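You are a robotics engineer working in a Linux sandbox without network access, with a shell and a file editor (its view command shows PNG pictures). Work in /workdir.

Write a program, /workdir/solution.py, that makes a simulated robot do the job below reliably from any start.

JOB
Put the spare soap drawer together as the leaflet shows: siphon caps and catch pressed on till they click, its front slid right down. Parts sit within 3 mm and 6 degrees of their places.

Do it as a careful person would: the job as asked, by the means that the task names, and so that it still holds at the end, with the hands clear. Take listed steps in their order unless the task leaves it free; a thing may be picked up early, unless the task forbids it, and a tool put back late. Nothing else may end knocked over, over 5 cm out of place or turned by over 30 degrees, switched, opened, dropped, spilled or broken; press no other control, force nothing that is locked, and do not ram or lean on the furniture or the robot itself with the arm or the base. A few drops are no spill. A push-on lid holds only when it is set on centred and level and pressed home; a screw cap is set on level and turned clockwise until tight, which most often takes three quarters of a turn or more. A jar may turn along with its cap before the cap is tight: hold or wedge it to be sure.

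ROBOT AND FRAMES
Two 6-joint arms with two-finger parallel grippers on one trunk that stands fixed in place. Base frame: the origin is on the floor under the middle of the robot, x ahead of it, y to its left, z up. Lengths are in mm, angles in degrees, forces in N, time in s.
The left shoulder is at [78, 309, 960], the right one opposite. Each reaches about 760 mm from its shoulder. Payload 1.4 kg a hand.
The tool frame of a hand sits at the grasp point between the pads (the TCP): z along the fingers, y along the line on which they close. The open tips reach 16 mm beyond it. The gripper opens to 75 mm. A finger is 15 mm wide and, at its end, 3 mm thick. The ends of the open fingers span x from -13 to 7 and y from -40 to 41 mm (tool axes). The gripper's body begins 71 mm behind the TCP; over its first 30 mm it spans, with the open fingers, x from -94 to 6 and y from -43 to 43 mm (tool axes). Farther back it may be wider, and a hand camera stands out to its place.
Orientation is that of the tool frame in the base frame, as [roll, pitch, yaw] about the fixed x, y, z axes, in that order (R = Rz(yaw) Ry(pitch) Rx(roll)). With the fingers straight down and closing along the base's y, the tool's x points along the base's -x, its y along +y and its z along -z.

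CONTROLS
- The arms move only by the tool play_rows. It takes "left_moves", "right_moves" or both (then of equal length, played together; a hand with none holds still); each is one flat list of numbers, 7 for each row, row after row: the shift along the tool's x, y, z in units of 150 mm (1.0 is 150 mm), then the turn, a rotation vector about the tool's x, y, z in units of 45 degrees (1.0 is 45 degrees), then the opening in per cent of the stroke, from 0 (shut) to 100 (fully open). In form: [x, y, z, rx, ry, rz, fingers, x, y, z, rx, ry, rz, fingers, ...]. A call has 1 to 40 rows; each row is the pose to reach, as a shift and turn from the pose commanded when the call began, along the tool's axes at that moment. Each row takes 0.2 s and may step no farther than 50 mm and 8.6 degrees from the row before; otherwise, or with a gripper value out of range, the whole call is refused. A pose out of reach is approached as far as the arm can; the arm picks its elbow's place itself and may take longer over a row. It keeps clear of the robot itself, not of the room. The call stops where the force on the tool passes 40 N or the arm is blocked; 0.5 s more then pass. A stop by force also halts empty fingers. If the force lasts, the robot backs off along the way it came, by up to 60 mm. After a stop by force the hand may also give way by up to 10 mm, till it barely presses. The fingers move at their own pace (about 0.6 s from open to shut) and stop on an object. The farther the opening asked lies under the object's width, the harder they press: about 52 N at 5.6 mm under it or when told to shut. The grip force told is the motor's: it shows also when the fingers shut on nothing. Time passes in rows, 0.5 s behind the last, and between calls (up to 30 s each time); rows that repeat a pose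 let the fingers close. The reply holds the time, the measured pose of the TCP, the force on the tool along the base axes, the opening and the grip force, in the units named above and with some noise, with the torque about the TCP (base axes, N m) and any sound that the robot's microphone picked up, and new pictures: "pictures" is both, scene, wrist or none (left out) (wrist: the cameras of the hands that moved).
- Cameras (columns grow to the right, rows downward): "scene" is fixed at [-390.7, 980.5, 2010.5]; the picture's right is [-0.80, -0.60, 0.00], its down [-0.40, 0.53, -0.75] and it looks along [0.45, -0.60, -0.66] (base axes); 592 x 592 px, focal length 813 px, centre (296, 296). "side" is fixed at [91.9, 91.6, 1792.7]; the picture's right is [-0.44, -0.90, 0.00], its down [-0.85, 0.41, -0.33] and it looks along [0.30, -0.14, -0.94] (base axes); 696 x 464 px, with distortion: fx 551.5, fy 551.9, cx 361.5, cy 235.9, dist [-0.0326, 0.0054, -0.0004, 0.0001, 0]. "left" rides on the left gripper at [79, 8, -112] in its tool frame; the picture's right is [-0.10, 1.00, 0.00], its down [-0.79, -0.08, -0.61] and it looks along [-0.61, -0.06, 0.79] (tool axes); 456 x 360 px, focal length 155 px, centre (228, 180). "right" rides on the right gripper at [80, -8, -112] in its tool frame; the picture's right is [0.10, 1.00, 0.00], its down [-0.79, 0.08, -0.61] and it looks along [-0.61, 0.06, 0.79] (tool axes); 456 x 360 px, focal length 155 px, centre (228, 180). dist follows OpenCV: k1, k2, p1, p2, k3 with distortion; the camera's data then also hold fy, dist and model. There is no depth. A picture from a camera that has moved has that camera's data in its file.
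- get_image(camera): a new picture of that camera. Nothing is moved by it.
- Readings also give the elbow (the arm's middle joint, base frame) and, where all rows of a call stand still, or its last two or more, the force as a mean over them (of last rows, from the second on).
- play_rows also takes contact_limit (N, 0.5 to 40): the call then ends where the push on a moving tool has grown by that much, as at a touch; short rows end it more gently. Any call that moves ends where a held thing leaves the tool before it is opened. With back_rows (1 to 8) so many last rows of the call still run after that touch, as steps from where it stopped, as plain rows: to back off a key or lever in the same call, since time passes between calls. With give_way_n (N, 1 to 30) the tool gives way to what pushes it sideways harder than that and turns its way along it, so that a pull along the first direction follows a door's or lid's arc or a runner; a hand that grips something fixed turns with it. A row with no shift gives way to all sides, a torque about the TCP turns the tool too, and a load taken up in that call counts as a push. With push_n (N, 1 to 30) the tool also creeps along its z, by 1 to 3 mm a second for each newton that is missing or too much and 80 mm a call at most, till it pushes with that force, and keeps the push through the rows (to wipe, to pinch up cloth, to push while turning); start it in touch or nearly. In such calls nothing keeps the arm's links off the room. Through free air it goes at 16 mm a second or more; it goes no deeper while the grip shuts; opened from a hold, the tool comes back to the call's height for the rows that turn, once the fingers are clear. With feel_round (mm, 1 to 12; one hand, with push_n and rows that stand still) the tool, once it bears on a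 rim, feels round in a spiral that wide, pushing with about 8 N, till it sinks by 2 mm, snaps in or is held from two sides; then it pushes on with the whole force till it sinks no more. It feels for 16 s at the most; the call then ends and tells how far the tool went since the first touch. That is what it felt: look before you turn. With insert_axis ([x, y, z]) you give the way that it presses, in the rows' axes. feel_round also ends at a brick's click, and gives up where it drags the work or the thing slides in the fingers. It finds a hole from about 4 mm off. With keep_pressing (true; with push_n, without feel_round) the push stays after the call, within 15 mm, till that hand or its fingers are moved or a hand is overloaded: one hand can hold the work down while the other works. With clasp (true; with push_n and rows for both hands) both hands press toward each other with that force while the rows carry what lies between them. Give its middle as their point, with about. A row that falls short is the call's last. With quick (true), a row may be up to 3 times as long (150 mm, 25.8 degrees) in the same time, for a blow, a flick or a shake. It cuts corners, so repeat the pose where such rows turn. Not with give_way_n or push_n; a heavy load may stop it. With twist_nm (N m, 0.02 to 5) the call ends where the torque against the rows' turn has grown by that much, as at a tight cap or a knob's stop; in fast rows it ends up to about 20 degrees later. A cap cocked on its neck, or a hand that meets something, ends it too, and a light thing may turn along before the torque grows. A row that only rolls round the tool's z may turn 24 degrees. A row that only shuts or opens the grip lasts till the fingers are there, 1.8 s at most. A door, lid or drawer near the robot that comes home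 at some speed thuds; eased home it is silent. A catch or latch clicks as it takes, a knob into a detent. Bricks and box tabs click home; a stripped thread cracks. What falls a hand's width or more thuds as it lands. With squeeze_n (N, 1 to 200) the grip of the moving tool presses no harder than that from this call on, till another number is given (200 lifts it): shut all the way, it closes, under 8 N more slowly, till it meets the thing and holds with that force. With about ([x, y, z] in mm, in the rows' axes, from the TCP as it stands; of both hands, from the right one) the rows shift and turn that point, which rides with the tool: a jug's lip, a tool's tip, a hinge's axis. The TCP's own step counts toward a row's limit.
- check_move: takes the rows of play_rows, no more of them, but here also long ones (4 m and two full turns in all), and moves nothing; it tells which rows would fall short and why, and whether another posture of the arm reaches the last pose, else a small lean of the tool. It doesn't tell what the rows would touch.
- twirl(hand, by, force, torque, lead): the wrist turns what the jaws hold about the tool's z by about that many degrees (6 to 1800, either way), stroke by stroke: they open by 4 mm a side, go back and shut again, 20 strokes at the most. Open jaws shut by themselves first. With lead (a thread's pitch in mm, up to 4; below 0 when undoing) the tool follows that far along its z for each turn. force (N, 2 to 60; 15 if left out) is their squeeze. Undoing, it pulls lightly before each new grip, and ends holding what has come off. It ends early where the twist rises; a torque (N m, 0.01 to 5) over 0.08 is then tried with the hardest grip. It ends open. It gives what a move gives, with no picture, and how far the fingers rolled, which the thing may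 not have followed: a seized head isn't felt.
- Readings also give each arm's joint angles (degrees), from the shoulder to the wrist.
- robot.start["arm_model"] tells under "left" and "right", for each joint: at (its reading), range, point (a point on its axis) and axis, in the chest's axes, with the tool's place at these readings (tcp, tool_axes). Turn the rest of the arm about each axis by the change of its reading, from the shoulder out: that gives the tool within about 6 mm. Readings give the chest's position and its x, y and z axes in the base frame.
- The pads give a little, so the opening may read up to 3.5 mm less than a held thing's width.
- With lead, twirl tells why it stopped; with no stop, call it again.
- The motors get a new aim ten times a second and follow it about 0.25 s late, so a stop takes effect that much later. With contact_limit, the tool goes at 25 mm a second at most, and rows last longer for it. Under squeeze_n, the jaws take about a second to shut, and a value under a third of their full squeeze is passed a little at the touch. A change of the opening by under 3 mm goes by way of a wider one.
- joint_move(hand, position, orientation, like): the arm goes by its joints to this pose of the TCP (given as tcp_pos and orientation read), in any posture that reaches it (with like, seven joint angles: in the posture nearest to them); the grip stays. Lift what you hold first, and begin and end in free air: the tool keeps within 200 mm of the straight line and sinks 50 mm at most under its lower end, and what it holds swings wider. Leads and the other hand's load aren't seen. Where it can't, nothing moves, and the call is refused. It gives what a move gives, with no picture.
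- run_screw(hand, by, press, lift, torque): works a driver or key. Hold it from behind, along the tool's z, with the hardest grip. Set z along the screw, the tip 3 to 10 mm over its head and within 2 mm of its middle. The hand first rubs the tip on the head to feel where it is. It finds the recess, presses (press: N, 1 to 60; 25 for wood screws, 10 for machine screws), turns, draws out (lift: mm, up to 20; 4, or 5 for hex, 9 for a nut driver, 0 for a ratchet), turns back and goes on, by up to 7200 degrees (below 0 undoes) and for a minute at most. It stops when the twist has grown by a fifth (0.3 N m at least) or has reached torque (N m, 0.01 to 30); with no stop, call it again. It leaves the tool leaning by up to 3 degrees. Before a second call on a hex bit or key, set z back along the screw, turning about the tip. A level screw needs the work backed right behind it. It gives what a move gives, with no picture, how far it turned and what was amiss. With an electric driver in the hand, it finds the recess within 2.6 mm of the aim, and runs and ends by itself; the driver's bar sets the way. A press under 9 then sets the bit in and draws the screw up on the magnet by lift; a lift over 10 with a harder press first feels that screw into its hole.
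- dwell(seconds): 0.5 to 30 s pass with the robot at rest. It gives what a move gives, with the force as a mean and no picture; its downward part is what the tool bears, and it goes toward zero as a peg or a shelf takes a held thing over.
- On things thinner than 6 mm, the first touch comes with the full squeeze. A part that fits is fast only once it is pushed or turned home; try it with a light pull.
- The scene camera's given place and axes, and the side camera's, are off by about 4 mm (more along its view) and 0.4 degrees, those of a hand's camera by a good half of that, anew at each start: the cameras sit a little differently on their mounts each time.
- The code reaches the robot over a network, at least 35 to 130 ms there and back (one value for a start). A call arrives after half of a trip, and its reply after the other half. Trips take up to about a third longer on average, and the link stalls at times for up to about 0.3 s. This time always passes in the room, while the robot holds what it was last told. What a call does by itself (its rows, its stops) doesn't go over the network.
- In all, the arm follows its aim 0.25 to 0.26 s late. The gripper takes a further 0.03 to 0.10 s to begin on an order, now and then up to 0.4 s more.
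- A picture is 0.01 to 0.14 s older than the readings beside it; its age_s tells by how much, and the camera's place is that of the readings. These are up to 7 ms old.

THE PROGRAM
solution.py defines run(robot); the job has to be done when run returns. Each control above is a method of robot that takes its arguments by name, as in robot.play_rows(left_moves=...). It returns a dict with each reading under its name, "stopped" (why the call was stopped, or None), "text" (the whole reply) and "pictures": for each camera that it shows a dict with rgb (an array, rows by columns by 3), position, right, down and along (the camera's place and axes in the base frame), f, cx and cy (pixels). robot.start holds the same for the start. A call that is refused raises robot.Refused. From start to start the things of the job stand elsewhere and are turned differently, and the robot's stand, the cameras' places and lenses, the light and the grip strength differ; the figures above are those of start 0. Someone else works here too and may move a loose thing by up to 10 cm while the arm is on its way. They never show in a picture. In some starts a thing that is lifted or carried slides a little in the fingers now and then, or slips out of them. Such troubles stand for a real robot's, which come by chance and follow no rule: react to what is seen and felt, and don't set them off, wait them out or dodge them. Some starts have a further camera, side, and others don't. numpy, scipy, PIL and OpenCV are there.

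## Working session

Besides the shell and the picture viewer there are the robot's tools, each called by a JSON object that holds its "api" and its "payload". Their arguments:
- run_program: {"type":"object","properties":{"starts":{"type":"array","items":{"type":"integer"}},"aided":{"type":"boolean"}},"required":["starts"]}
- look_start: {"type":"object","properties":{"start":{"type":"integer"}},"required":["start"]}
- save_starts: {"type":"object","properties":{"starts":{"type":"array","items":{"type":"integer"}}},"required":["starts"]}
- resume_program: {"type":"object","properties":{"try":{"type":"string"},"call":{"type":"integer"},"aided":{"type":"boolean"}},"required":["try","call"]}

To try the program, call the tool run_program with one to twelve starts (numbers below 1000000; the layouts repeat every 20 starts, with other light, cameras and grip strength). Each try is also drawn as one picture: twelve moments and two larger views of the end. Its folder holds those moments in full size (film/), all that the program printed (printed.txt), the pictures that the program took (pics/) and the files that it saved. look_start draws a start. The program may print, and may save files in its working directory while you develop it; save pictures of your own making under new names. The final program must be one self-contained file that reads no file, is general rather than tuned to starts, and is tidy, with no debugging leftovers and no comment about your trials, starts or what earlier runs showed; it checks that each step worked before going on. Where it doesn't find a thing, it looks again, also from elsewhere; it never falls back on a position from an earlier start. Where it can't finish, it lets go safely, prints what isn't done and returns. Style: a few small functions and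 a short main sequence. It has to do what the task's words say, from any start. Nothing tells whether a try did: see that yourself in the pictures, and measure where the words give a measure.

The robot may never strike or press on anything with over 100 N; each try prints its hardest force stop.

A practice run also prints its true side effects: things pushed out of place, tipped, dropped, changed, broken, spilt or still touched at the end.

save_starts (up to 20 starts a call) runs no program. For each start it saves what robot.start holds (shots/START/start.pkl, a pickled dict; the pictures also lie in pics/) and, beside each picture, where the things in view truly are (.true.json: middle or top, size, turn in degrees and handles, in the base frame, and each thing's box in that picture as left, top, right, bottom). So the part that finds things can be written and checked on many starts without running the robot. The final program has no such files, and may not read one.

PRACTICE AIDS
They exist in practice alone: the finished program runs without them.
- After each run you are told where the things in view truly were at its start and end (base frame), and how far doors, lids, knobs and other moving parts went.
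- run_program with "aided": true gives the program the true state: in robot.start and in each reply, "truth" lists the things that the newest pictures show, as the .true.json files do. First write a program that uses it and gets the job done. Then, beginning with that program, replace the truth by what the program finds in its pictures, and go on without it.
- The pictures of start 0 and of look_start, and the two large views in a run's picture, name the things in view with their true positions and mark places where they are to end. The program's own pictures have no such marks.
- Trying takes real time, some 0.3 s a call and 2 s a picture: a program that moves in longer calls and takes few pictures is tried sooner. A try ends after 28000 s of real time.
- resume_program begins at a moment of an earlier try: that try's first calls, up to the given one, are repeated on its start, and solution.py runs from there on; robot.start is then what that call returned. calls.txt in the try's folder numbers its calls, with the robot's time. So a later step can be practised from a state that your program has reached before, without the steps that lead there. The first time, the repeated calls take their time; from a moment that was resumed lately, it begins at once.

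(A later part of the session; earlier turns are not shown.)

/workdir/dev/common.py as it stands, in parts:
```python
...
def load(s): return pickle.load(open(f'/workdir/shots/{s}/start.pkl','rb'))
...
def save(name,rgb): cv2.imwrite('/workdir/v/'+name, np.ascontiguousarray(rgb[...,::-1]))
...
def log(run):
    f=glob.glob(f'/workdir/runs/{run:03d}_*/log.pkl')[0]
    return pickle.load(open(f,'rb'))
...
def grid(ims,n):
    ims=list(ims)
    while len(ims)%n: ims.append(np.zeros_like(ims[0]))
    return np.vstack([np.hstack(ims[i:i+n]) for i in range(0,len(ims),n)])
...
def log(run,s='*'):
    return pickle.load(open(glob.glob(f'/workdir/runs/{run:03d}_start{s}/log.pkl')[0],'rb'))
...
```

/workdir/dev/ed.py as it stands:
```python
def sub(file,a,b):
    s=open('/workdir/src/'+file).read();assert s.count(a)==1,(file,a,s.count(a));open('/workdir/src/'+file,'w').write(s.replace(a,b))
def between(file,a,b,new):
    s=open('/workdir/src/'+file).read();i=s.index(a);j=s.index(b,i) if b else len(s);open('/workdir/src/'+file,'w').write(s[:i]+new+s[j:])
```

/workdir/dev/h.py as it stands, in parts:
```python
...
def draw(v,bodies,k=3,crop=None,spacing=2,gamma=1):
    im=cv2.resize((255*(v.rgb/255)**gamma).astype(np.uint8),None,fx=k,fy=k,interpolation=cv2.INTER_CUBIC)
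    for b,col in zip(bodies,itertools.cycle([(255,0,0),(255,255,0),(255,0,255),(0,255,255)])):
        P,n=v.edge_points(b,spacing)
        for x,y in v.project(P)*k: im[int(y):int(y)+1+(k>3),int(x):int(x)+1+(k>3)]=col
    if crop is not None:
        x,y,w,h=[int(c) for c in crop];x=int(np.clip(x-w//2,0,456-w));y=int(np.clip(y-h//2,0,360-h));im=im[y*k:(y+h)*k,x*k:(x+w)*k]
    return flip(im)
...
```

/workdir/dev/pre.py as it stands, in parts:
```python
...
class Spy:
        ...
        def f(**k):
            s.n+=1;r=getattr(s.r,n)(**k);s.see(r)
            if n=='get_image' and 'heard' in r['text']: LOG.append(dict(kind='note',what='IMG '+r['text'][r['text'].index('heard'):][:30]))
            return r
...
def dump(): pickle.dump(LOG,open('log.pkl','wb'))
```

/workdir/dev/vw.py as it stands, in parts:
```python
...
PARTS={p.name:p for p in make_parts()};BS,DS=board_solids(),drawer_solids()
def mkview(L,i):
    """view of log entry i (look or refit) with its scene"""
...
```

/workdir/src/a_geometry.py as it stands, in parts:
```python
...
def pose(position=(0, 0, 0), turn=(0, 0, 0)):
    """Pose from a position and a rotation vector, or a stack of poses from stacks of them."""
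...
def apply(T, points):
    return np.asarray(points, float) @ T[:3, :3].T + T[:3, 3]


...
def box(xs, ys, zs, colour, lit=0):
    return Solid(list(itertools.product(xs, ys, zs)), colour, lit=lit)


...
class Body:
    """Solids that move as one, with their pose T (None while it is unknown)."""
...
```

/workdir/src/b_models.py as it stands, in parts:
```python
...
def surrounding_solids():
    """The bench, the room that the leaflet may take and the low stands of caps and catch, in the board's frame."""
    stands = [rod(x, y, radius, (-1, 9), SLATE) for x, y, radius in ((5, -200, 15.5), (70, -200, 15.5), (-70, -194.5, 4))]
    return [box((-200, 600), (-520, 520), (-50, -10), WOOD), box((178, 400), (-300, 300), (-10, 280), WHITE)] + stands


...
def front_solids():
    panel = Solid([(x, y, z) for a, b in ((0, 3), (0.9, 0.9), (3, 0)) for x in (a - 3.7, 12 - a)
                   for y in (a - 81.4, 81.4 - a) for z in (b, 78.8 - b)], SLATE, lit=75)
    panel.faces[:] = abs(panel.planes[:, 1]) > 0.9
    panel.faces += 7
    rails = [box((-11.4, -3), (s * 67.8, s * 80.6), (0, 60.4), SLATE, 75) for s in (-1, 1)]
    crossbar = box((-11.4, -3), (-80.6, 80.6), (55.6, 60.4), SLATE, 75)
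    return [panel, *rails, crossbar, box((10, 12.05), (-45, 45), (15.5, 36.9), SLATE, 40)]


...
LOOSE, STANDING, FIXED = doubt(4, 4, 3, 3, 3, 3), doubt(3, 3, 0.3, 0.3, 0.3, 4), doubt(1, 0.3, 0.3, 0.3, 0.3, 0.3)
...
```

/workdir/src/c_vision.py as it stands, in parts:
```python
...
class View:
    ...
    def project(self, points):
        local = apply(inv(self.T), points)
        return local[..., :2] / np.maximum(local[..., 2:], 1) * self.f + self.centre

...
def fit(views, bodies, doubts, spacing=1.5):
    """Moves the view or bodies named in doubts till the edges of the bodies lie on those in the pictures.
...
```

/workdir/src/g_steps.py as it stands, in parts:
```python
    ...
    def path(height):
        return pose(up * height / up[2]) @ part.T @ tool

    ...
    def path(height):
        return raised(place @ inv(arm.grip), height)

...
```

View /workdir/v/a.png

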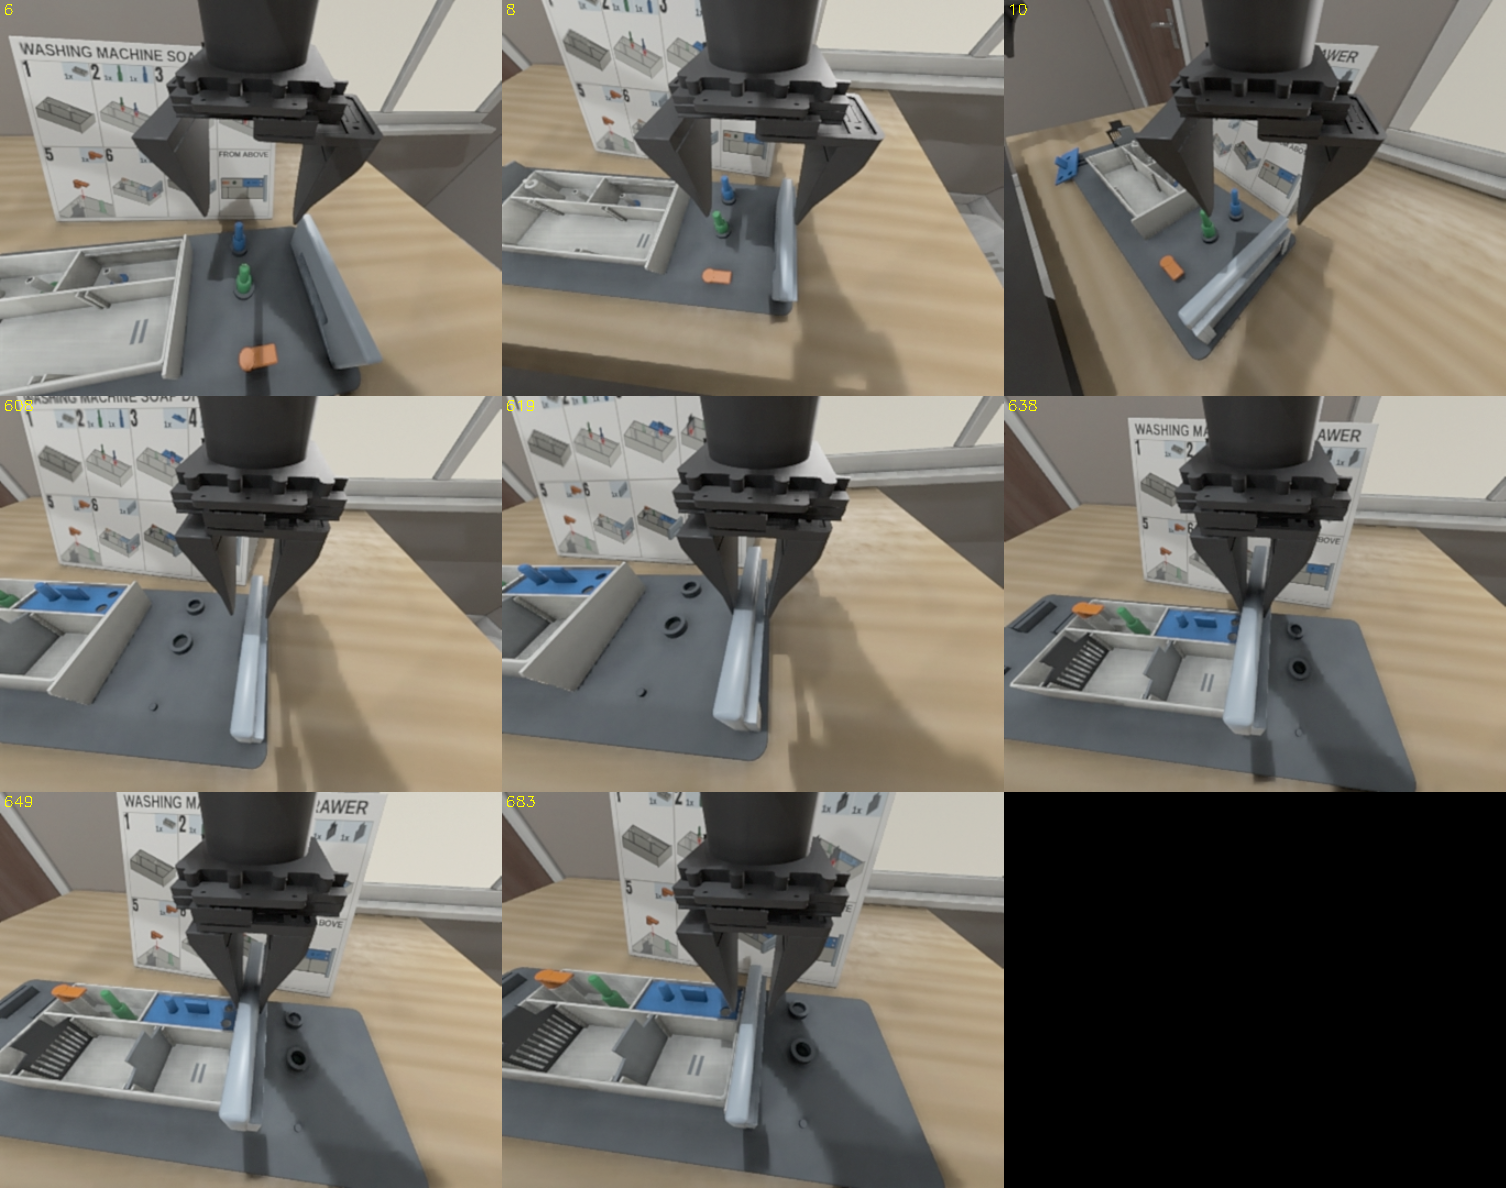

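```bash
cd /workdir/dev && cat common.py | head -40; cat > t90.py <<'E'
from vw import *
P=PARTS['front']
def half(x): return pose((2*x,0,0),(0,0,180))
def score(views,T,spread):
    for v in views: v.scene[:]=[b for b in v.scene if b is not v.named.get('front') and b is not P]+[P]
    P.T=T;f=fit(views,[P],{P:spread},1.5);return f.shares[0],f.merits[0],P.T
if __name__=='__main__':
  L=log(27,3016)
  T=L[15]['pT'];print(T)
  views=[mkview(L,i) for i in (6,8,10)]
  for name,S in (('as',T),('flip0',T@half(0.3)),('flip4',T@half(4.15))):
    for k in range(3):
        s,m,R=score(views,S,LOOSE);print(name,round(s,2),m,R[:3,3],[score([v],R,FIXED/100)[1] for v in views])
  for i in (608,619,638,649,683):
    v=mkview(L,i);T=L[i]['pT']
    print(i,[(round(s,2),m) for s,m,_ in (score([v],S,STANDING/9) for S in (T,T,T@half(4.15),T@half(4.15)))])
E
python t90.py
```

```text
import os; os.environ["OPENBLAS_NUM_THREADS"]="1"; os.environ["OMP_NUM_THREADS"]="1"
import pickle, json, glob, numpy as np, cv2
import sys
def load(s): return pickle.load(open(f'/workdir/shots/{s}/start.pkl','rb'))
def truth(s):
    T={}
    for f in glob.glob(f'/workdir/shots/{s}/pics/*.true.json'):
        for t in json.load(open(f))['things']: T[t['name']]=t
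    return T
def save(name,rgb): cv2.imwrite('/workdir/v/'+name, np.ascontiguousarray(rgb[...,::-1]))
def proj(p,X):
    X=np.atleast_2d(np.array(X,float))-p['position']
    x=X@p['right'];y=X@p['down'];z=X@p['along']
    x=x/z;y=y/z
    if 'dist' in p:
        k1,k2,p1,p2,k3=p['dist'];r=x*x+y*y;k=1+k1*r+k2*r*r+k3*r**3
        x,y=x*k+2*p1*x*y+p2*(r+2*x*x),y*k+p1*(r+2*y*y)+2*p2*x*y
    return np.c_[p['f']*x+p['cx'],p.get('fy',p['f'])*y+p['cy']]
def log(run):
    f=glob.glob(f'/workdir/runs/{run:03d}_*/log.pkl')[0]
    return pickle.load(open(f,'rb'))
def pics(run,cam=None):
    out=[]
    for e in log(run):
        for c,p in (e[1].get('pictures') or {}).items():
            if cam is None or c in cam: out.append((e[0],c,p,e[1]))
    return out
def grid(ims,n):
    ims=list(ims)
    while len(ims)%n: ims.append(np.zeros_like(ims[0]))
    return np.vstack([np.hstack(ims[i:i+n]) for i in range(0,len(ims),n)])
def up(im,k): return cv2.resize(im,None,fx=k,fy=k,interpolation=cv2.INTER_CUBIC)
BOARD={0:(485,-80),6:(435,20),7:(385,70)}
def board(s):
    T=truth(s%20);f=T['liquid flap']['centre'];return np.array([f[0]-50,f[1]-200,730.])
def rectify(p,O,U,V,ur,vr,k):
    u=np.arange(ur[0],ur[1],1/k);v=np.arange(vr[0],vr[1],1/k)
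    uu,vv=np.meshgrid(u,v)
    X=np.array(O)+uu.reshape(-1,1)*np.array(U)+vv.reshape(-1,1)*np.array(V)
    q=proj(p,X).reshape(len(v),len(u),2).astype(np.float32)
[[  -0.02    1.      0.    325.4 ]
 [  -1.     -0.02   -0.   -263.64]
 [  -0.     -0.      1.    730.6 ]
 [   0.      0.      0.      1.  ]]
as 0.7 239.0 [ 325.52 -263.63  731.73] [np.float64(83.5), np.float64(23.0), np.float64(150.0)]
as 0.71 244.0 [ 325.55 -263.64  731.8 ] [np.float64(88.0), np.float64(22.5), np.float64(146.0)]
as 0.7 234.0 [ 325.51 -263.63  731.72] [np.float64(82.5), np.float64(23.5), np.float64(151.0)]
flip0 0.74 268.5 [ 325.63 -271.9   732.52] [np.float64(147.0), np.float64(-18.0), np.float64(148.5)]
flip0 0.74 267.5 [ 325.6  -271.9   732.52] [np.float64(148.0), np.float64(-17.0), np.float64(144.5)]
flip0 0.74 268.5 [ 325.63 -271.9   732.52] [np.float64(147.0), np.float64(-17.0), np.float64(148.5)]
flip4 0.74 273.0 [ 325.62 -271.9   732.53] [np.float64(147.0), np.float64(-18.5), np.float64(147.5)]
flip4 0.74 268.5 [ 325.62 -271.9   732.53] [np.float64(147.0), np.float64(-18.0), np.float64(144.5)]
flip4 0.74 270.0 [ 325.61 -271.9   732.53] [np.float64(147.0), np.float64(-18.5), np.float64(143.5)]
608 [(np.float64(0.82), np.float64(83.5)), (np.float64(0.82), np.float64(83.5)), (np.float64(0.54), np.float64(19.5)), (np.float64(0.54), np.float64(19.5))]
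619 [(np.float64(0.42), np.float64(-32.5)), (np.float64(0.42), np.float64(-31.5)), (np.float64(0.52), np.float64(10.5)), (np.float64(0.52), np.float64(10.5))]
638 [(np.float64(0.69), np.float64(79.0)), (np.float64(0.69), np.float64(79.0)), (np.float64(0.61), np.float64(31.0)), (np.float64(0.62), np.float64(34.0))]
649 [(np.float64(0.65), np.float64(63.5)), (np.float64(0.65), np.float64(63.5)), (np.float64(0.58), np.float64(22.5)), (np.float64(0.58), np.float64(23.5))]
683 [(np.float64(0.67), np.float64(83.0)), (np.float64(0.67), np.float64(83.0)), (np.float64(0.72), np.float64(66.0)), (np.float64(0.72), np.float64(66.0))]
```

```bash
cd /workdir/dev && cat > t91.py <<'E'
from t90 import *
L=log(27,3016);ims=[]
for fl in (0,1,2):
  for i in (8,608,619,638,683):
    v=mkview(L,i);T=L[i].get('pT',L[15]['pT'])
    s,m,R=score([v],T@half(4.15) if fl==1 else T,STANDING/9)
    c=v.project(apply(P.T,P.corners).mean(0))
    im=draw(v,[P] if fl<2 else [],3,(c[0],c[1],100,200),gamma=.8);cv2.putText(im,f'{i} {s:.2f} {m}',(3,14),0,.5,(255,255,0));ims.append(im)
save('a.png',grid(ims,5))
E
python t91.py
```

```text
(no output)
```

View /workdir/v/a.png

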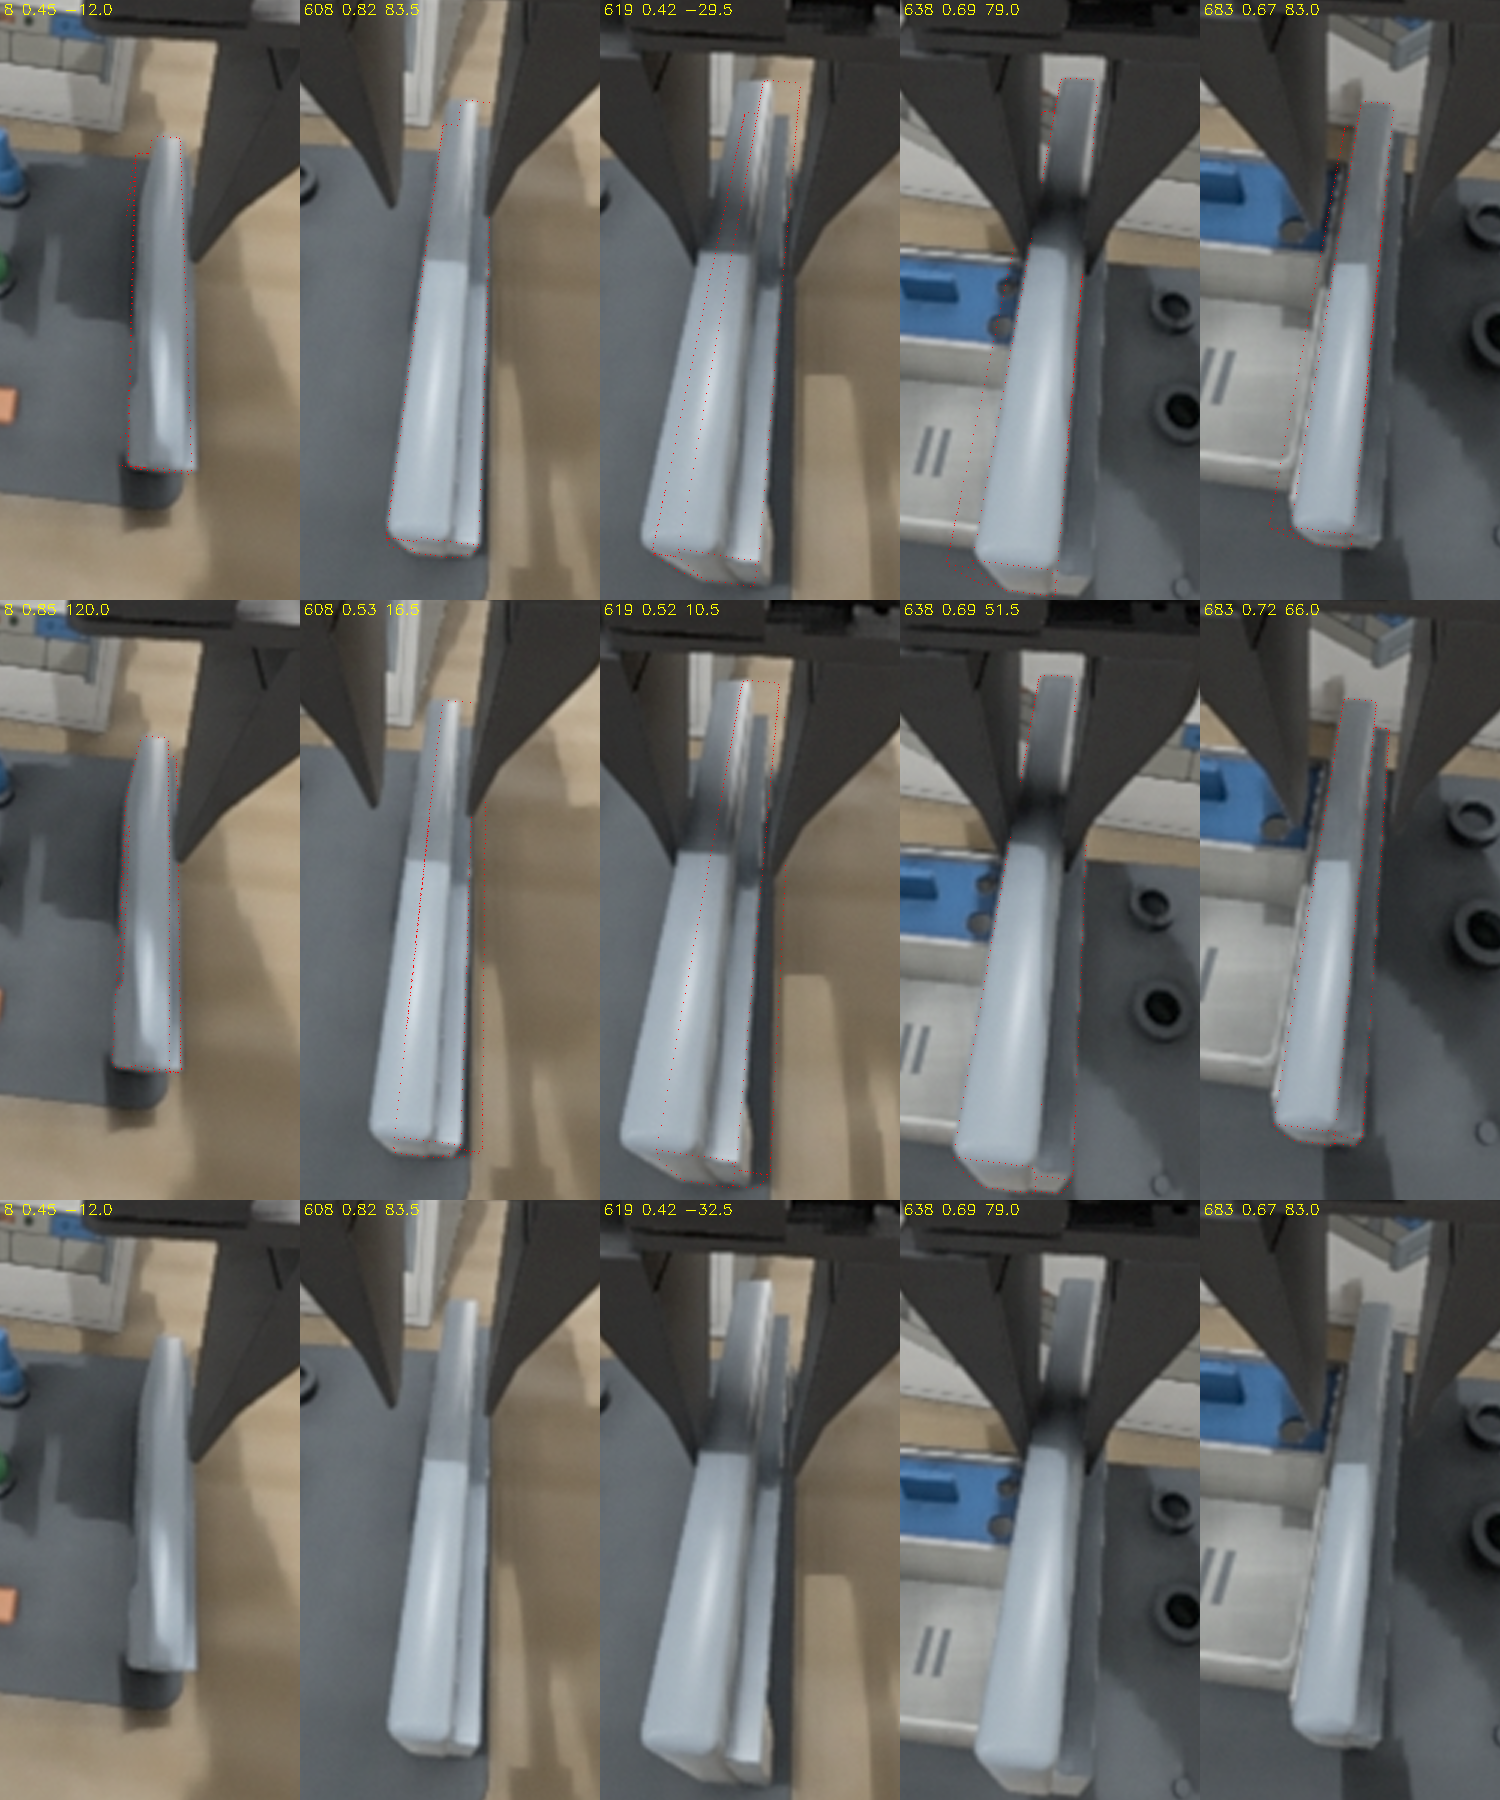

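```bash
cd /workdir/dev && cat > t92.py <<'E'
# collects survey view sets in which front / cover / catch were found, with the truth
from vw import *
out=[]
TN={'cover':'softener cover','front':'drawer front','catch':'release catch'}
TC={'catch':((11.5,0,9),0),'cover':((0,0,14),0),'front':((0,0,39),0)}
for d in sorted(glob.glob('/workdir/runs/*')):
    run=int(d.split('/')[-1][:3]);s=int(d.split('start')[-1])
    if run<13 or not os.path.exists(d+'/log.pkl'): continue
    L=pickle.load(open(d+'/log.pkl','rb'))
    if not L or not isinstance(L[0],dict): continue
    for i,e in enumerate(L):
        if e['kind']=='find' and e['part'] in TN and e.get('pT') is not None:
            idx=[j for j in range(i) if L[j]['kind']=='look'][-3:]
            tr=None
            for j in idx:
                t=L[j].get('truth') or []
                for x in (t if isinstance(t,list) else t.get('things',[])):
                    if x['name']==TN[e['part']]: tr=x
            if tr is None: continue
            yaw=np.degrees(np.arctan2(e['pT'][1,0],e['pT'][0,0]));dy=(yaw-tr['yaw']+180)%360-180
            out.append(dict(run=run,s=s,i=i,part=e['part'],T=e['pT'],tr=tr,dy=dy,share=e['share'],L=[L[j] for j in idx]))
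pickle.dump(out,open('/workdir/dev/finds.pkl','wb'))
for p in TN:
    o=[x for x in out if x['part']==p];print(p,len(o),[(x['run'],x['s'],x['i'],round(x['dy']),x['tr']['tilt'],round(x['share'],2)) for x in o if abs(x['dy'])>30])
E
python t92.py; ls -la finds.pkl
```

```text
cover 108 [(17, 1010, 429, 113, 8, np.float64(0.6)), (17, 1010, 467, -66, 8, np.float64(0.72)), (17, 1010, 510, 113, 8, np.float64(0.69)), (17, 1010, 560, 112, 8, np.float64(0.66)), (17, 1010, 603, 112, 8, np.float64(0.67)), (17, 1010, 651, 113, 8, np.float64(0.69)), (17, 1010, 690, -68, 8, np.float64(0.67)), (17, 1010, 734, 114, 8, np.float64(0.74))]
front 136 [(19, 2012, 15, 180, 0, np.float64(0.63)), (23, 4, 327, -180, 66, np.float64(0.71)), (23, 4, 416, -180, 66, np.float64(0.68)), (23, 7, 150, 146, 82, np.float64(0.67)), (23, 7, 217, 146, 82, np.float64(0.61)), (24, 1, 67, 146, 90, np.float64(0.6)), (24, 1, 137, 54, 90, np.float64(0.63)), (24, 1, 159, 156, 90, np.float64(0.73)), (24, 13, 76, -146, 90, np.float64(0.75)), (24, 13, 239, -113, 90, np.float64(0.84)), (24, 2, 73, -174, 90, np.float64(0.85)), (24, 8, 74, -153, 90, np.float64(0.76)), (24, 8, 233, -180, 1, np.float64(0.67)), (27, 3016, 15, 180, 0, np.float64(0.72))]
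catch 95 [(15, 1009, 528, 68, 42, np.float64(0.69))]
-rw-r--r-- 1 agent agent 375369927 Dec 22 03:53 finds.pkl
```

```bash
cd /workdir/dev && cat > t93.py <<'E'
from vw import *
F=pickle.load(open('finds.pkl','rb'));name=sys.argv[1];P=PARTS[name]
half=pose((P.corners.min(0)+P.corners.max(0))*(1,1,0),(0,0,180))
def views_of(x):
    vs=[mkview(x['L'],k) for k in range(3)]
    for v in vs:
        v.scene[:]=[b for b in v.scene if b is not v.named.get(name)]+[P,Body(surrounding_solids(),v.scene[0].T)]
    return vs
def merit(views,T,spread):
    P.T=T;f=fit(views,[P],{P:spread},1.5);return f.merits[0],f.shares[0],P.T
if __name__=='__main__':
  res=[]
  for x in F:
    if x['part']!=name or (name=='front' and x['tr']['tilt']>3): continue
    vs=views_of(x);T=x['T']@half if abs(x['dy'])>90 else x['T'];row=[]
    for S in (T,T@half):
        m,s,R=merit(vs,S,LOOSE)
        per=[merit([v],R,LOOSE/9) for v in vs]
        row.append((m,s,[p[0] for p in per],[p[1] for p in per]))
    fin=lambda a:sum(max(k,0) for k in a)
    res.append((x['run'],x['s'],x['i'],row))
    a,b=row
    if a[0]-b[0]<.25*a[0] or fin(a[2])-fin(b[2])<.25*fin(a[2]): print(x['run'],x['s'],x['i'],'joint',a[0],b[0],'%.2f %.2f'%(a[1],b[1]),'per',np.array(a[2]),np.array(b[2]),fin(a[2]),fin(b[2]),flush=True)
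  pickle.dump(res,open(f'flip_{name}.pkl','wb'));print(len(res))
E
(time python t93.py front > f1.txt 2>&1 &  time python t93.py cover > f2.txt 2>&1; wait); cat f1.txt f2.txt
```

```text
15 1001 14 joint 323.0 204.0 0.80 0.68 per [146. 123. 135.] [132.  105.5  99. ] 404.0 336.5
17 1016 15 joint 443.0 332.5 0.90 0.78 per [147.  152.5 138.5] [111.   31.5 160.5] 438.0 303.0
17 1033 15 joint 344.5 154.0 0.82 0.64 per [139.5  92.  143. ] [113.5 104.  105.5] 374.5 323.0
19 2004 15 joint 372.5 135.5 0.85 0.62 per [143.  111.  112.5] [110.5  90.5 101. ] 366.5 302.0
19 2005 15 joint 345.0 182.0 0.80 0.66 per [ 66.  111.  162.5] [105.5 125.5  58. ] 339.5 289.0
19 2011 15 joint 381.5 263.0 0.86 0.73 per [114.5 136.5 129.5] [ 90.   86.5 121. ] 380.5 297.5
19 2012 15 joint 65.0 139.0 0.56 0.62 per [144.5 136.  122.5] [83.5 26.5 75. ] 403.0 185.0
19 2015 15 joint 346.0 223.5 0.83 0.71 per [110.5 108.5 147.5] [ 84.   53.5 140.5] 366.5 278.0
19 2019 15 joint 193.5 203.5 0.67 0.71 per [119.5  43.   87. ] [ 54.  132.   31.5] 249.5 217.5
20 3 15 joint 128.0 132.5 0.61 0.65 per [123.  36.  72.] [34.  71.  24.5] 231.0 129.5
24 1 15 joint 295.5 132.5 0.78 0.62 per [164.5  56.  125. ] [102.5  93.5  65. ] 345.5 261.0
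25 10 15 joint 425.5 305.5 0.88 0.77 per [149.5 103.  146.5] [ 82.5 140.5  94.5] 399.0 317.5
25 9 14 joint 281.5 231.5 0.75 0.70 per [165.  131.  135.5] [116.   49.5  91.5] 431.5 257.0
26 9 14 joint 278.0 212.0 0.74 0.68 per [173. 122. 136.] [120.5  44.   89. ] 431.0 253.5
27 3008 15 joint 304.5 239.0 0.77 0.71 per [ 99.  100.  144.5] [ 73.5 132.   62.5] 343.5 268.0
27 3016 15 joint 270.5 233.0 0.74 0.70 per [143.  120.  154.5] [107.5  16.  151. ] 417.5 274.5
27 3033 14 joint 354.5 190.0 0.83 0.67 per [155.5  95.  144. ] [127.   65.5 112.5] 394.5 305.0
89
15 1002 219 joint 26.5 25.0 0.57 0.57 per [-inf 66.  -4.5] [-inf  44. -21.] 66.0 44.0
17 1010 429 joint 15.5 91.5 0.53 0.65 per [14.5 -9.5  5. ] [64.5 19.  19. ] 19.5 102.5
17 1010 467 joint 96.5 103.0 0.66 0.67 per [61.5  5.  23.5] [76.5 20.5 24. ] 90.0 121.0
17 1010 510 joint 67.5 142.5 0.62 0.72 per [72.   1.5 14. ] [56.5 36.  19.5] 87.5 112.0
17 1010 560 joint 152.5 117.0 0.76 0.67 per [89.5 34.5 24.5] [73.  23.  21.5] 148.5 117.5
17 1010 603 joint 87.0 120.0 0.67 0.73 per [70.5 13.5 18. ] [81.5 32.  15.5] 102.0 129.0
17 1010 651 joint 79.5 80.5 0.64 0.65 per [65.5 13.  18. ] [26.  26.  19.5] 96.5 71.5
17 1010 690 joint 121.5 87.0 0.70 0.64 per [96.5  7.  23. ] [84.  17.  20.5] 126.5 121.5
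17 1010 734 joint 112.5 137.0 0.67 0.73 per [31. 43. 10.] [78.5 42.  18.5] 84.0 139.0
108
real	1m40.898s
user	1m36.846s
sys	0m1.425s

real	2m20.437s
user	2m17.780s
sys	0m1.526s
```

```bash
cd /workdir/dev && cat > t94.py <<'E'
from t93 import *
half_i=int(sys.argv[2]);res=[]
def hc(views,T,spread):
    P.T=T;f=fit(views,[P],{P:spread},1.5);s,m=f.shares[0],f.merits[0]
    if not np.isfinite(m): return 0,0,P.T
    c=(m-5*s)/(s-.5) if abs(s-.5)>1e-6 else 0
    return m+c/2,c,P.T
for x in [x for x in F if x['part']==name and not (name=='front' and x['tr']['tilt']>3)][half_i::2]:
    vs=views_of(x);T=x['T']@half if abs(x['dy'])>90 else x['T'];row=[]
    for S in (T,T@half):
        r=[]
        h,c,R=hc(vs,S,LOOSE);r.append((h,c))
        for k in (9,36,150): r.append(np.sum([hc([v],R,LOOSE/k)[:2] for v in vs],0))
        h,c,R=hc(vs,S,STANDING);r.append((h,c))
        for k in (9,36,150): r.append(np.sum([hc([v],R,LOOSE/k)[:2] for v in vs],0))
        row.append(r)
    res.append(((x['run'],x['s'],x['i']),np.array(row)))
pickle.dump(res,open(f'flip_{name}{half_i}.pkl','wb'))
E
(python t94.py front 0 & python t94.py front 1; wait); python - <<'E'
import pickle,numpy as np
np.set_printoptions(suppress=True,linewidth=200,precision=2)
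R=pickle.load(open('flip_front0.pkl','rb'))+pickle.load(open('flip_front1.pkl','rb'))
A=np.array([r[1] for r in R])
for w in (.5,.6,.7,.8):
    M=A[...,0]-w*A[...,1];D=M[:,0]-M[:,1];print('w',w)
    for k in range(8): print(k,np.sort(D[:,k])[:6],np.median(D[:,k]).round(),(D[:,k].mean()/D[:,k].std()).round(2))
S=A[...,0]/(A[...,1]+5);D=S[:,0]-S[:,1]
for k in range(8): print(k,np.sort(D[:,k])[:6],np.median(D[:,k]).round(2),(D[:,k].mean()/D[:,k].std()).round(2))
E
```

```text
w 0.5
0 [-99.  -10.   -2.5  37.5  61.   65.5] 188.0 2.15
1 [31.  53.5 57.5 62.5 67.5 74.5] 162.0 2.55
2 [  2.   44.5  62.   79.5  96.5 101.5] 193.0 2.94
3 [-66.   -0.   41.   94.  105.5 105.5] 187.0 2.67
4 [ 2.5  9.  17.5 56.  61.5 62. ] 190.0 2.27
5 [39.  48.  57.5 68.  76.  77. ] 166.0 2.64
6 [ 13.5  50.5  63.  105.5 108.5 109.5] 186.0 2.64
7 [ 15.5  44.   51.5  95.  100.5 112.5] 188.0 2.46
w 0.6
0 [-84.  -26.2 -25.2  42.6  63.2  67.2] 191.0 2.21
1 [14.6 51.8 56.6 66.6 70.  74.2] 160.0 2.58
2 [-14.4  38.4  52.6  83.2  92.6  96.4] 194.0 2.96
3 [-58.  -16.4  17.4  91.6  96.6 109.2] 189.0 2.71
4 [-14.  -13.8  24.2  62.8  63.6  80.8] 189.0 2.27
5 [22.4 50.4 62.2 78.  78.2 78.4] 164.0 2.63
6 [ -3.   39.4  75.  106.8 110.2 112. ] 187.0 2.62
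7 [ -1.   20.4  76.   96.  110.  110.8] 184.0 2.45
w 0.7
0 [-69.  -47.9 -42.4  47.7  65.4  68.3] 190.0 2.24
1 [-1.8 46.1 54.8 59.7 70.7 72.5] 162.0 2.57
2 [-30.8  14.8  60.7  79.2  86.9  96.3] 193.0 2.93
3 [-50.  -32.8  -6.2  77.7  99.2 107.9] 191.0 2.7
4 [-37.  -30.1  30.9  64.1  65.2  92.7] 184.0 2.24
5 [ 5.8 52.8 54.8 66.9 79.4 81.2] 160.0 2.57
6 [-19.5  15.8  86.9  90.6  99.5 105.9] 193.0 2.57
7 [-17.5  -3.2  87.9  94.6  97.  100.5] 191.0 2.4
w 0.8
0 [-70.6 -58.6 -54.   52.8  67.6  68.2] 191.0 2.26
1 [-18.2  31.2  40.4  62.8  66.8  73.6] 161.0 2.51
2 [-47.2  -8.8  65.8  68.8  90.6  96.2] 189.0 2.84
3 [-49.2 -42.  -29.8  63.8 101.8 106.6] 193.0 2.66
4 [-60.  -46.4  37.6  65.4  66.8  81. ] 184.0 2.19
5 [-10.8  31.2  55.2  69.4  69.6  71.6] 163.0 2.47
6 [-36.   -7.8  63.6  74.4  90.6 105.2] 196.0 2.48
7 [-34.  -26.8  64.6  78.4  94.6  98. ] 194.0 2.32
0 [-0.08 -0.04 -0.03  0.04  0.06  0.06] 0.17 2.19
1 [-0.01  0.04  0.06  0.06  0.06  0.07] 0.15 2.63
2 [-0.03  0.02  0.05  0.08  0.08  0.08] 0.18 2.94
3 [-0.05 -0.03  0.01  0.08  0.09  0.1 ] 0.18 2.71
4 [-0.03 -0.02  0.03  0.05  0.06  0.06] 0.17 2.18
5 [0.   0.05 0.06 0.07 0.08 0.08] 0.15 2.57
6 [-0.02  0.03  0.05  0.09  0.1   0.1 ] 0.18 2.5
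7 [-0.02  0.01  0.05  0.09  0.09  0.1 ] 0.18 2.33
```

```bash
cd /workdir/dev && cat > t95.py <<'E'
from t93 import *
R=pickle.load(open('flip_front0.pkl','rb'))+pickle.load(open('flip_front1.pkl','rb'))
A=np.array([r[1] for r in R]);M=A[...,0]-.5*A[...,1];D=(M[:,0]-M[:,1])[:,[1,2,5,6]].mean(1)
ims=[]
for k in np.argsort(D)[:4]:
    key=R[k][0];x=[x for x in F if (x['run'],x['s'],x['i'])==key][0];print(key,D[k],x['tr']['yaw'])
    vs=views_of(x);T=x['T']@half if abs(x['dy'])>90 else x['T']
    m,s,Q=merit(vs,T,STANDING)
    for v in vs:
        m,s,_=merit([v],Q,LOOSE/9);c=v.project(apply(P.T,P.corners).mean(0))
        im=draw(v,[P],2,(c[0],c[1],250,200),gamma=.8);cv2.putText(im,f'{key[:2]} {s:.2f} {m}',(3,14),0,.5,(255,255,0));ims.append(im)
save('a.png',grid(ims,3))
E
python t95.py front
```

```text
(19, 2019, 15) 21.375000000000057 -58.0
(20, 3, 15) 82.24999999999997 -55.0
(19, 2011, 15) 91.875 96.0
(26, 15, 15) 92.5 84.0
```

View /workdir/v/a.png

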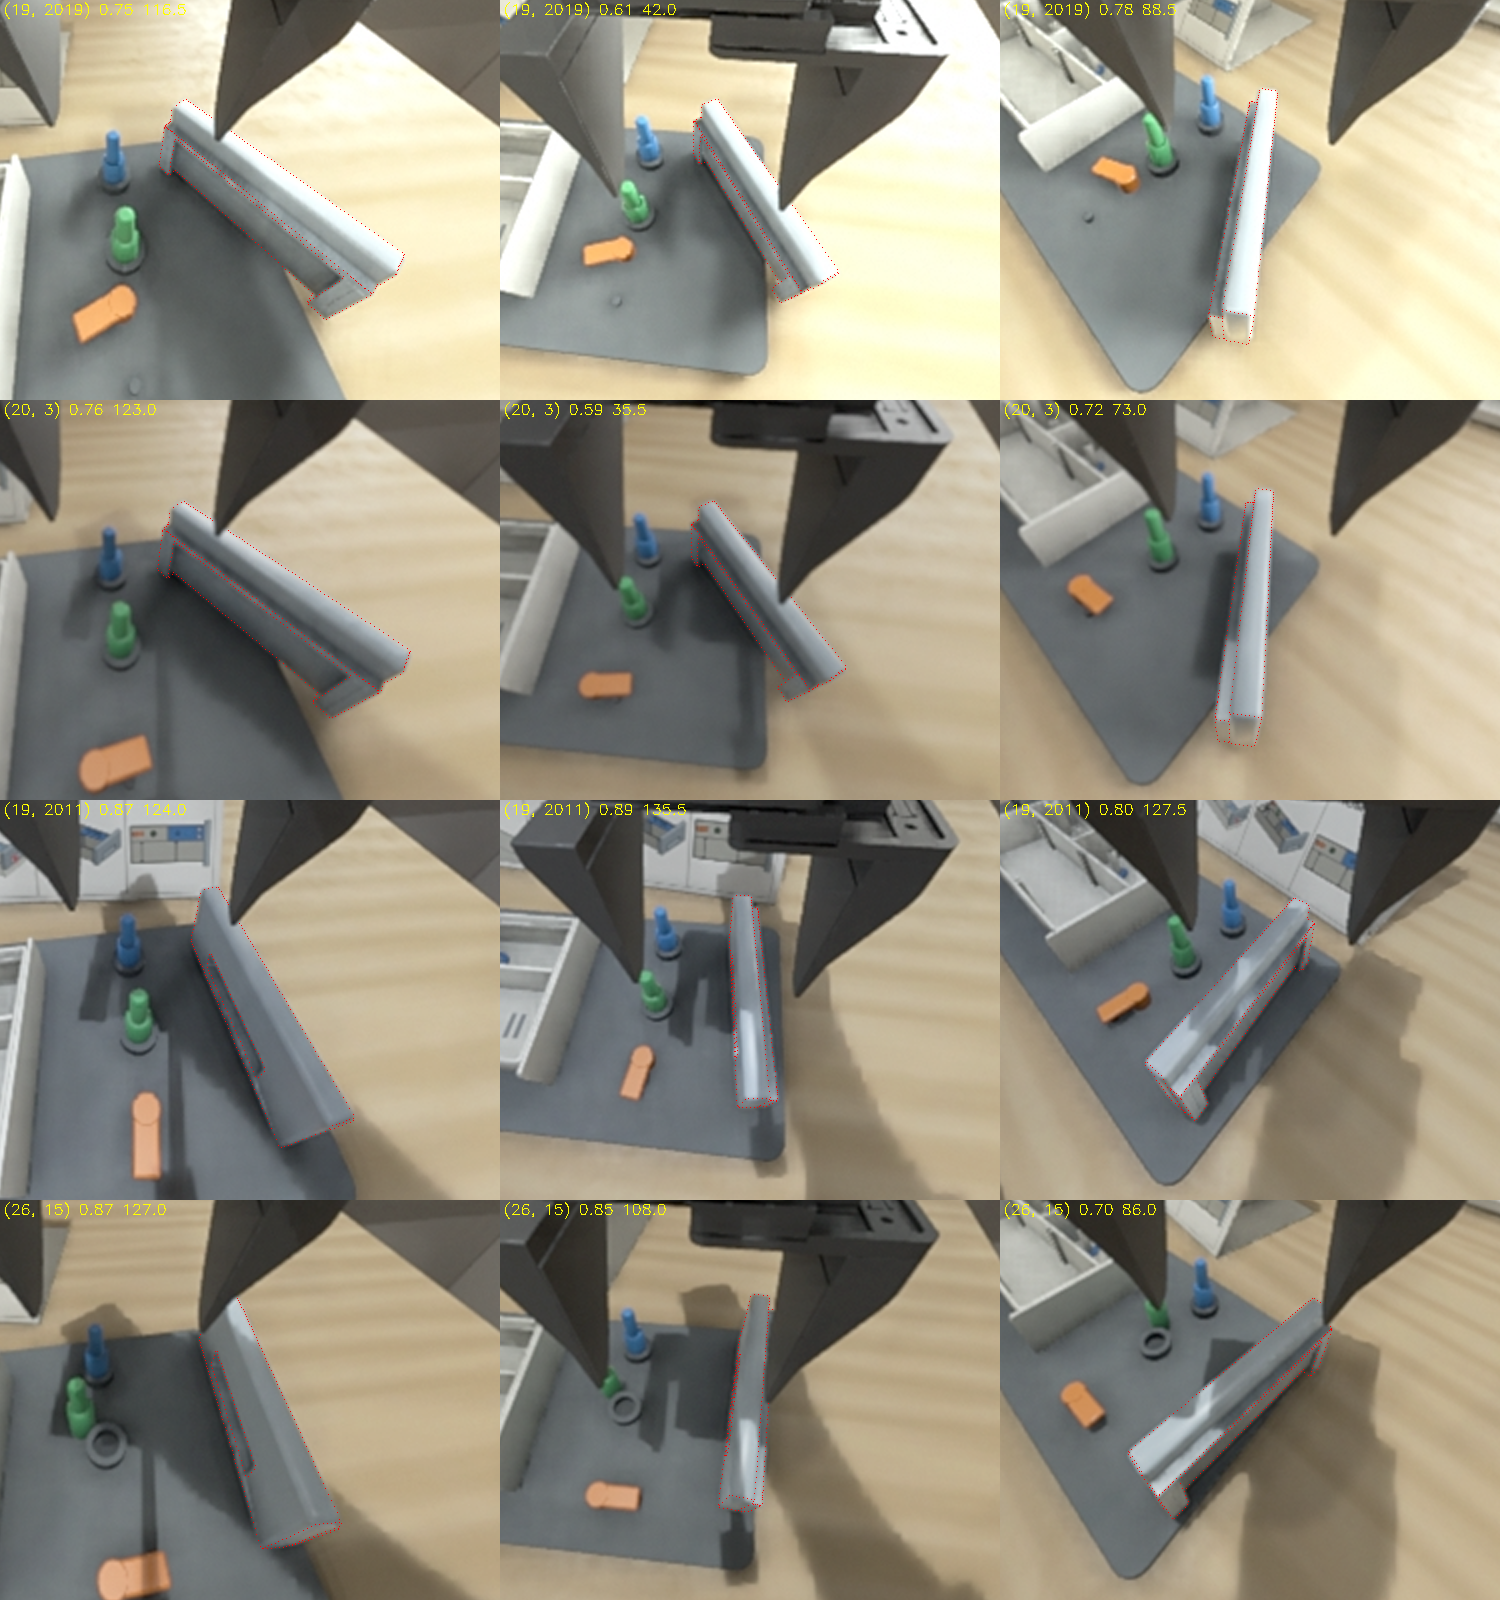

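```bash
cd /workdir/dev && cat > t96.py <<'E'
import pickle,numpy as np
np.set_printoptions(suppress=True,linewidth=200,precision=2)
R=pickle.load(open('flip_front0.pkl','rb'))+pickle.load(open('flip_front1.pkl','rb'))
A=np.array([r[1] for r in R])
for w in (.5,):
    M=A[...,0]-w*A[...,1];D=M[:,0]-M[:,1];print('w',w)
    for k in range(8): print(k,np.sort(D[:,k])[:6],np.median(D[:,k]).round(),(D[:,k].mean()/D[:,k].std()).round(2),'true share',np.median(A[:,0,k,0]/(A[:,0,k,1]+5)).round(3),[R[j][0][:2] for j in np.argsort(D[:,k])[:3]])
E
python t96.py; python - <<'E'
from ed import *
sub('b_models.py','box((-11.4, -3), (s * 67.8','box((-11.4, -3.6), (s * 67.8')
sub('b_models.py','crossbar = box((-11.4, -3),','crossbar = box((-11.4, -3.6),')
E
grep -n "11.4" ../src/b_models.py; (python t94.py front 0 & python t94.py front 1; wait); python t96.py
```

```text
w 0.5
0 [-99.  -10.   -2.5  37.5  61.   65.5] 188.0 2.15 true share 0.824 [(19, 2012), (19, 2019), (20, 3)]
1 [31.  53.5 57.5 62.5 67.5 74.5] 162.0 2.55 true share 0.862 [(19, 2019), (17, 1033), (19, 2005)]
2 [  2.   44.5  62.   79.5  96.5 101.5] 193.0 2.94 true share 0.854 [(19, 2019), (19, 2012), (20, 3)]
3 [-66.   -0.   41.   94.  105.5 105.5] 187.0 2.67 true share 0.849 [(19, 2012), (19, 2019), (20, 3)]
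4 [ 2.5  9.  17.5 56.  61.5 62. ] 190.0 2.27 true share 0.825 [(19, 2019), (20, 3), (27, 3016)]
5 [39.  48.  57.5 68.  76.  77. ] 166.0 2.64 true share 0.861 [(19, 2019), (17, 1033), (19, 2004)]
6 [ 13.5  50.5  63.  105.5 108.5 109.5] 186.0 2.64 true share 0.853 [(19, 2019), (19, 2012), (20, 3)]
7 [ 15.5  44.   51.5  95.  100.5 112.5] 188.0 2.46 true share 0.85 [(19, 2019), (20, 3), (19, 2012)]
99:    rails = [box((-11.4, -3.6), (s * 67.8, s * 80.6), (0, 60.4), SLATE, 75) for s in (-1, 1)]
100:    crossbar = box((-11.4, -3.6), (-80.6, 80.6), (55.6, 60.4), SLATE, 75)
w 0.5
0 [-126.5    4.5   12.    25.5   38.5   46.5] 189.0 2.06 true share 0.822 [(19, 2012), (19, 2019), (20, 3)]
1 [38.5 44.  52.  52.5 55.  67.5] 167.0 2.57 true share 0.858 [(19, 2019), (19, 2004), (17, 1033)]
2 [10.5 39.  61.5 71.5 88.  92.5] 200.0 2.88 true share 0.848 [(19, 2019), (19, 2012), (15, 1014)]
3 [-108.5    6.5   46.5   90.5   96.   100.5] 190.0 2.6 true share 0.841 [(19, 2012), (19, 2019), (20, 3)]
4 [ 1.  12.5 18.5 48.  67.  89. ] 187.0 2.32 true share 0.819 [(19, 2019), (20, 3), (27, 3016)]
5 [39.  40.5 49.  62.5 65.5 72.5] 162.0 2.55 true share 0.859 [(17, 1033), (19, 2019), (19, 2004)]
6 [ 13.   68.   75.5 110.5 111.5 118. ] 192.0 2.66 true share 0.85 [(19, 2019), (20, 3), (19, 2012)]
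7 [ 15.   46.   60.5 104.  107.5 110. ] 190.0 2.48 true share 0.842 [(19, 2019), (20, 3), (19, 2012)]
```

```bash
cd /workdir/dev && python - <<'E'
from ed import *
sub('b_models.py','box((-11.4, -3.6), (s * 67.8','box((-11.4, -3), (s * 67.8')
sub('b_models.py','crossbar = box((-11.4, -3.6),','crossbar = box((-11.4, -3),')
E
cat > t97.py <<'E'
from t93 import *
out=[]
for x in F:
    if x['part']!=name or (name=='front' and x['tr']['tilt']<=3): continue
    vs=views_of(x);T=x['T'];r=[]
    for S in (T,T@half):
        m,s,R=merit(vs,S,LOOSE);r.append(sum(max(0,merit([v],R,LOOSE/9)[0]) for v in vs))
    out.append((round(r[1]/max(r[0],1),2),int(r[0]),x['run'],x['s'],x['i'],x['tr']['tilt'],round(x['dy'])))
out.sort(reverse=True);print(name,len(out),'median',out[len(out)//2][0]);[print(o) for o in out if o[0]>.65]
E
(python t97.py front > f1.txt; python t97.py catch >> f1.txt) & python t97.py cover > f2.txt; wait; cat f1.txt f2.txt | sed 's/np.float64//'
```

```text
front 47 median 0.2
((1.17), 59, 23, 7, 74, 82, 20)
((0.78), 197, 23, 5, 66, 65, 0)
catch 95 median 0.36
((0.71), 86, 17, 1019, 19, 0, 1)
((0.7), 88, 15, 1013, 13, 0, 0)
((0.67), 110, 19, 2013, 13, 0, 0)
((0.67), 91, 20, 1, 14, 0, 0)
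((0.66), 107, 15, 1001, 868, 0, 0)
cover 108 median 0.53
((1.5), 46, 17, 1010, 651, 8, 113)
((1.34), 90, 17, 1010, 467, 8, -66)
((1.17), 118, 17, 1010, 560, 8, 112)
((0.98), 112, 17, 1010, 603, 8, 112)
((0.96), 126, 17, 1010, 690, 8, -68)
((0.7), 115, 17, 1010, 510, 8, 113)
((0.67), 66, 15, 1002, 219, 13, 4)
((0.66), 318, 19, 2005, 24, 0, 0)
```

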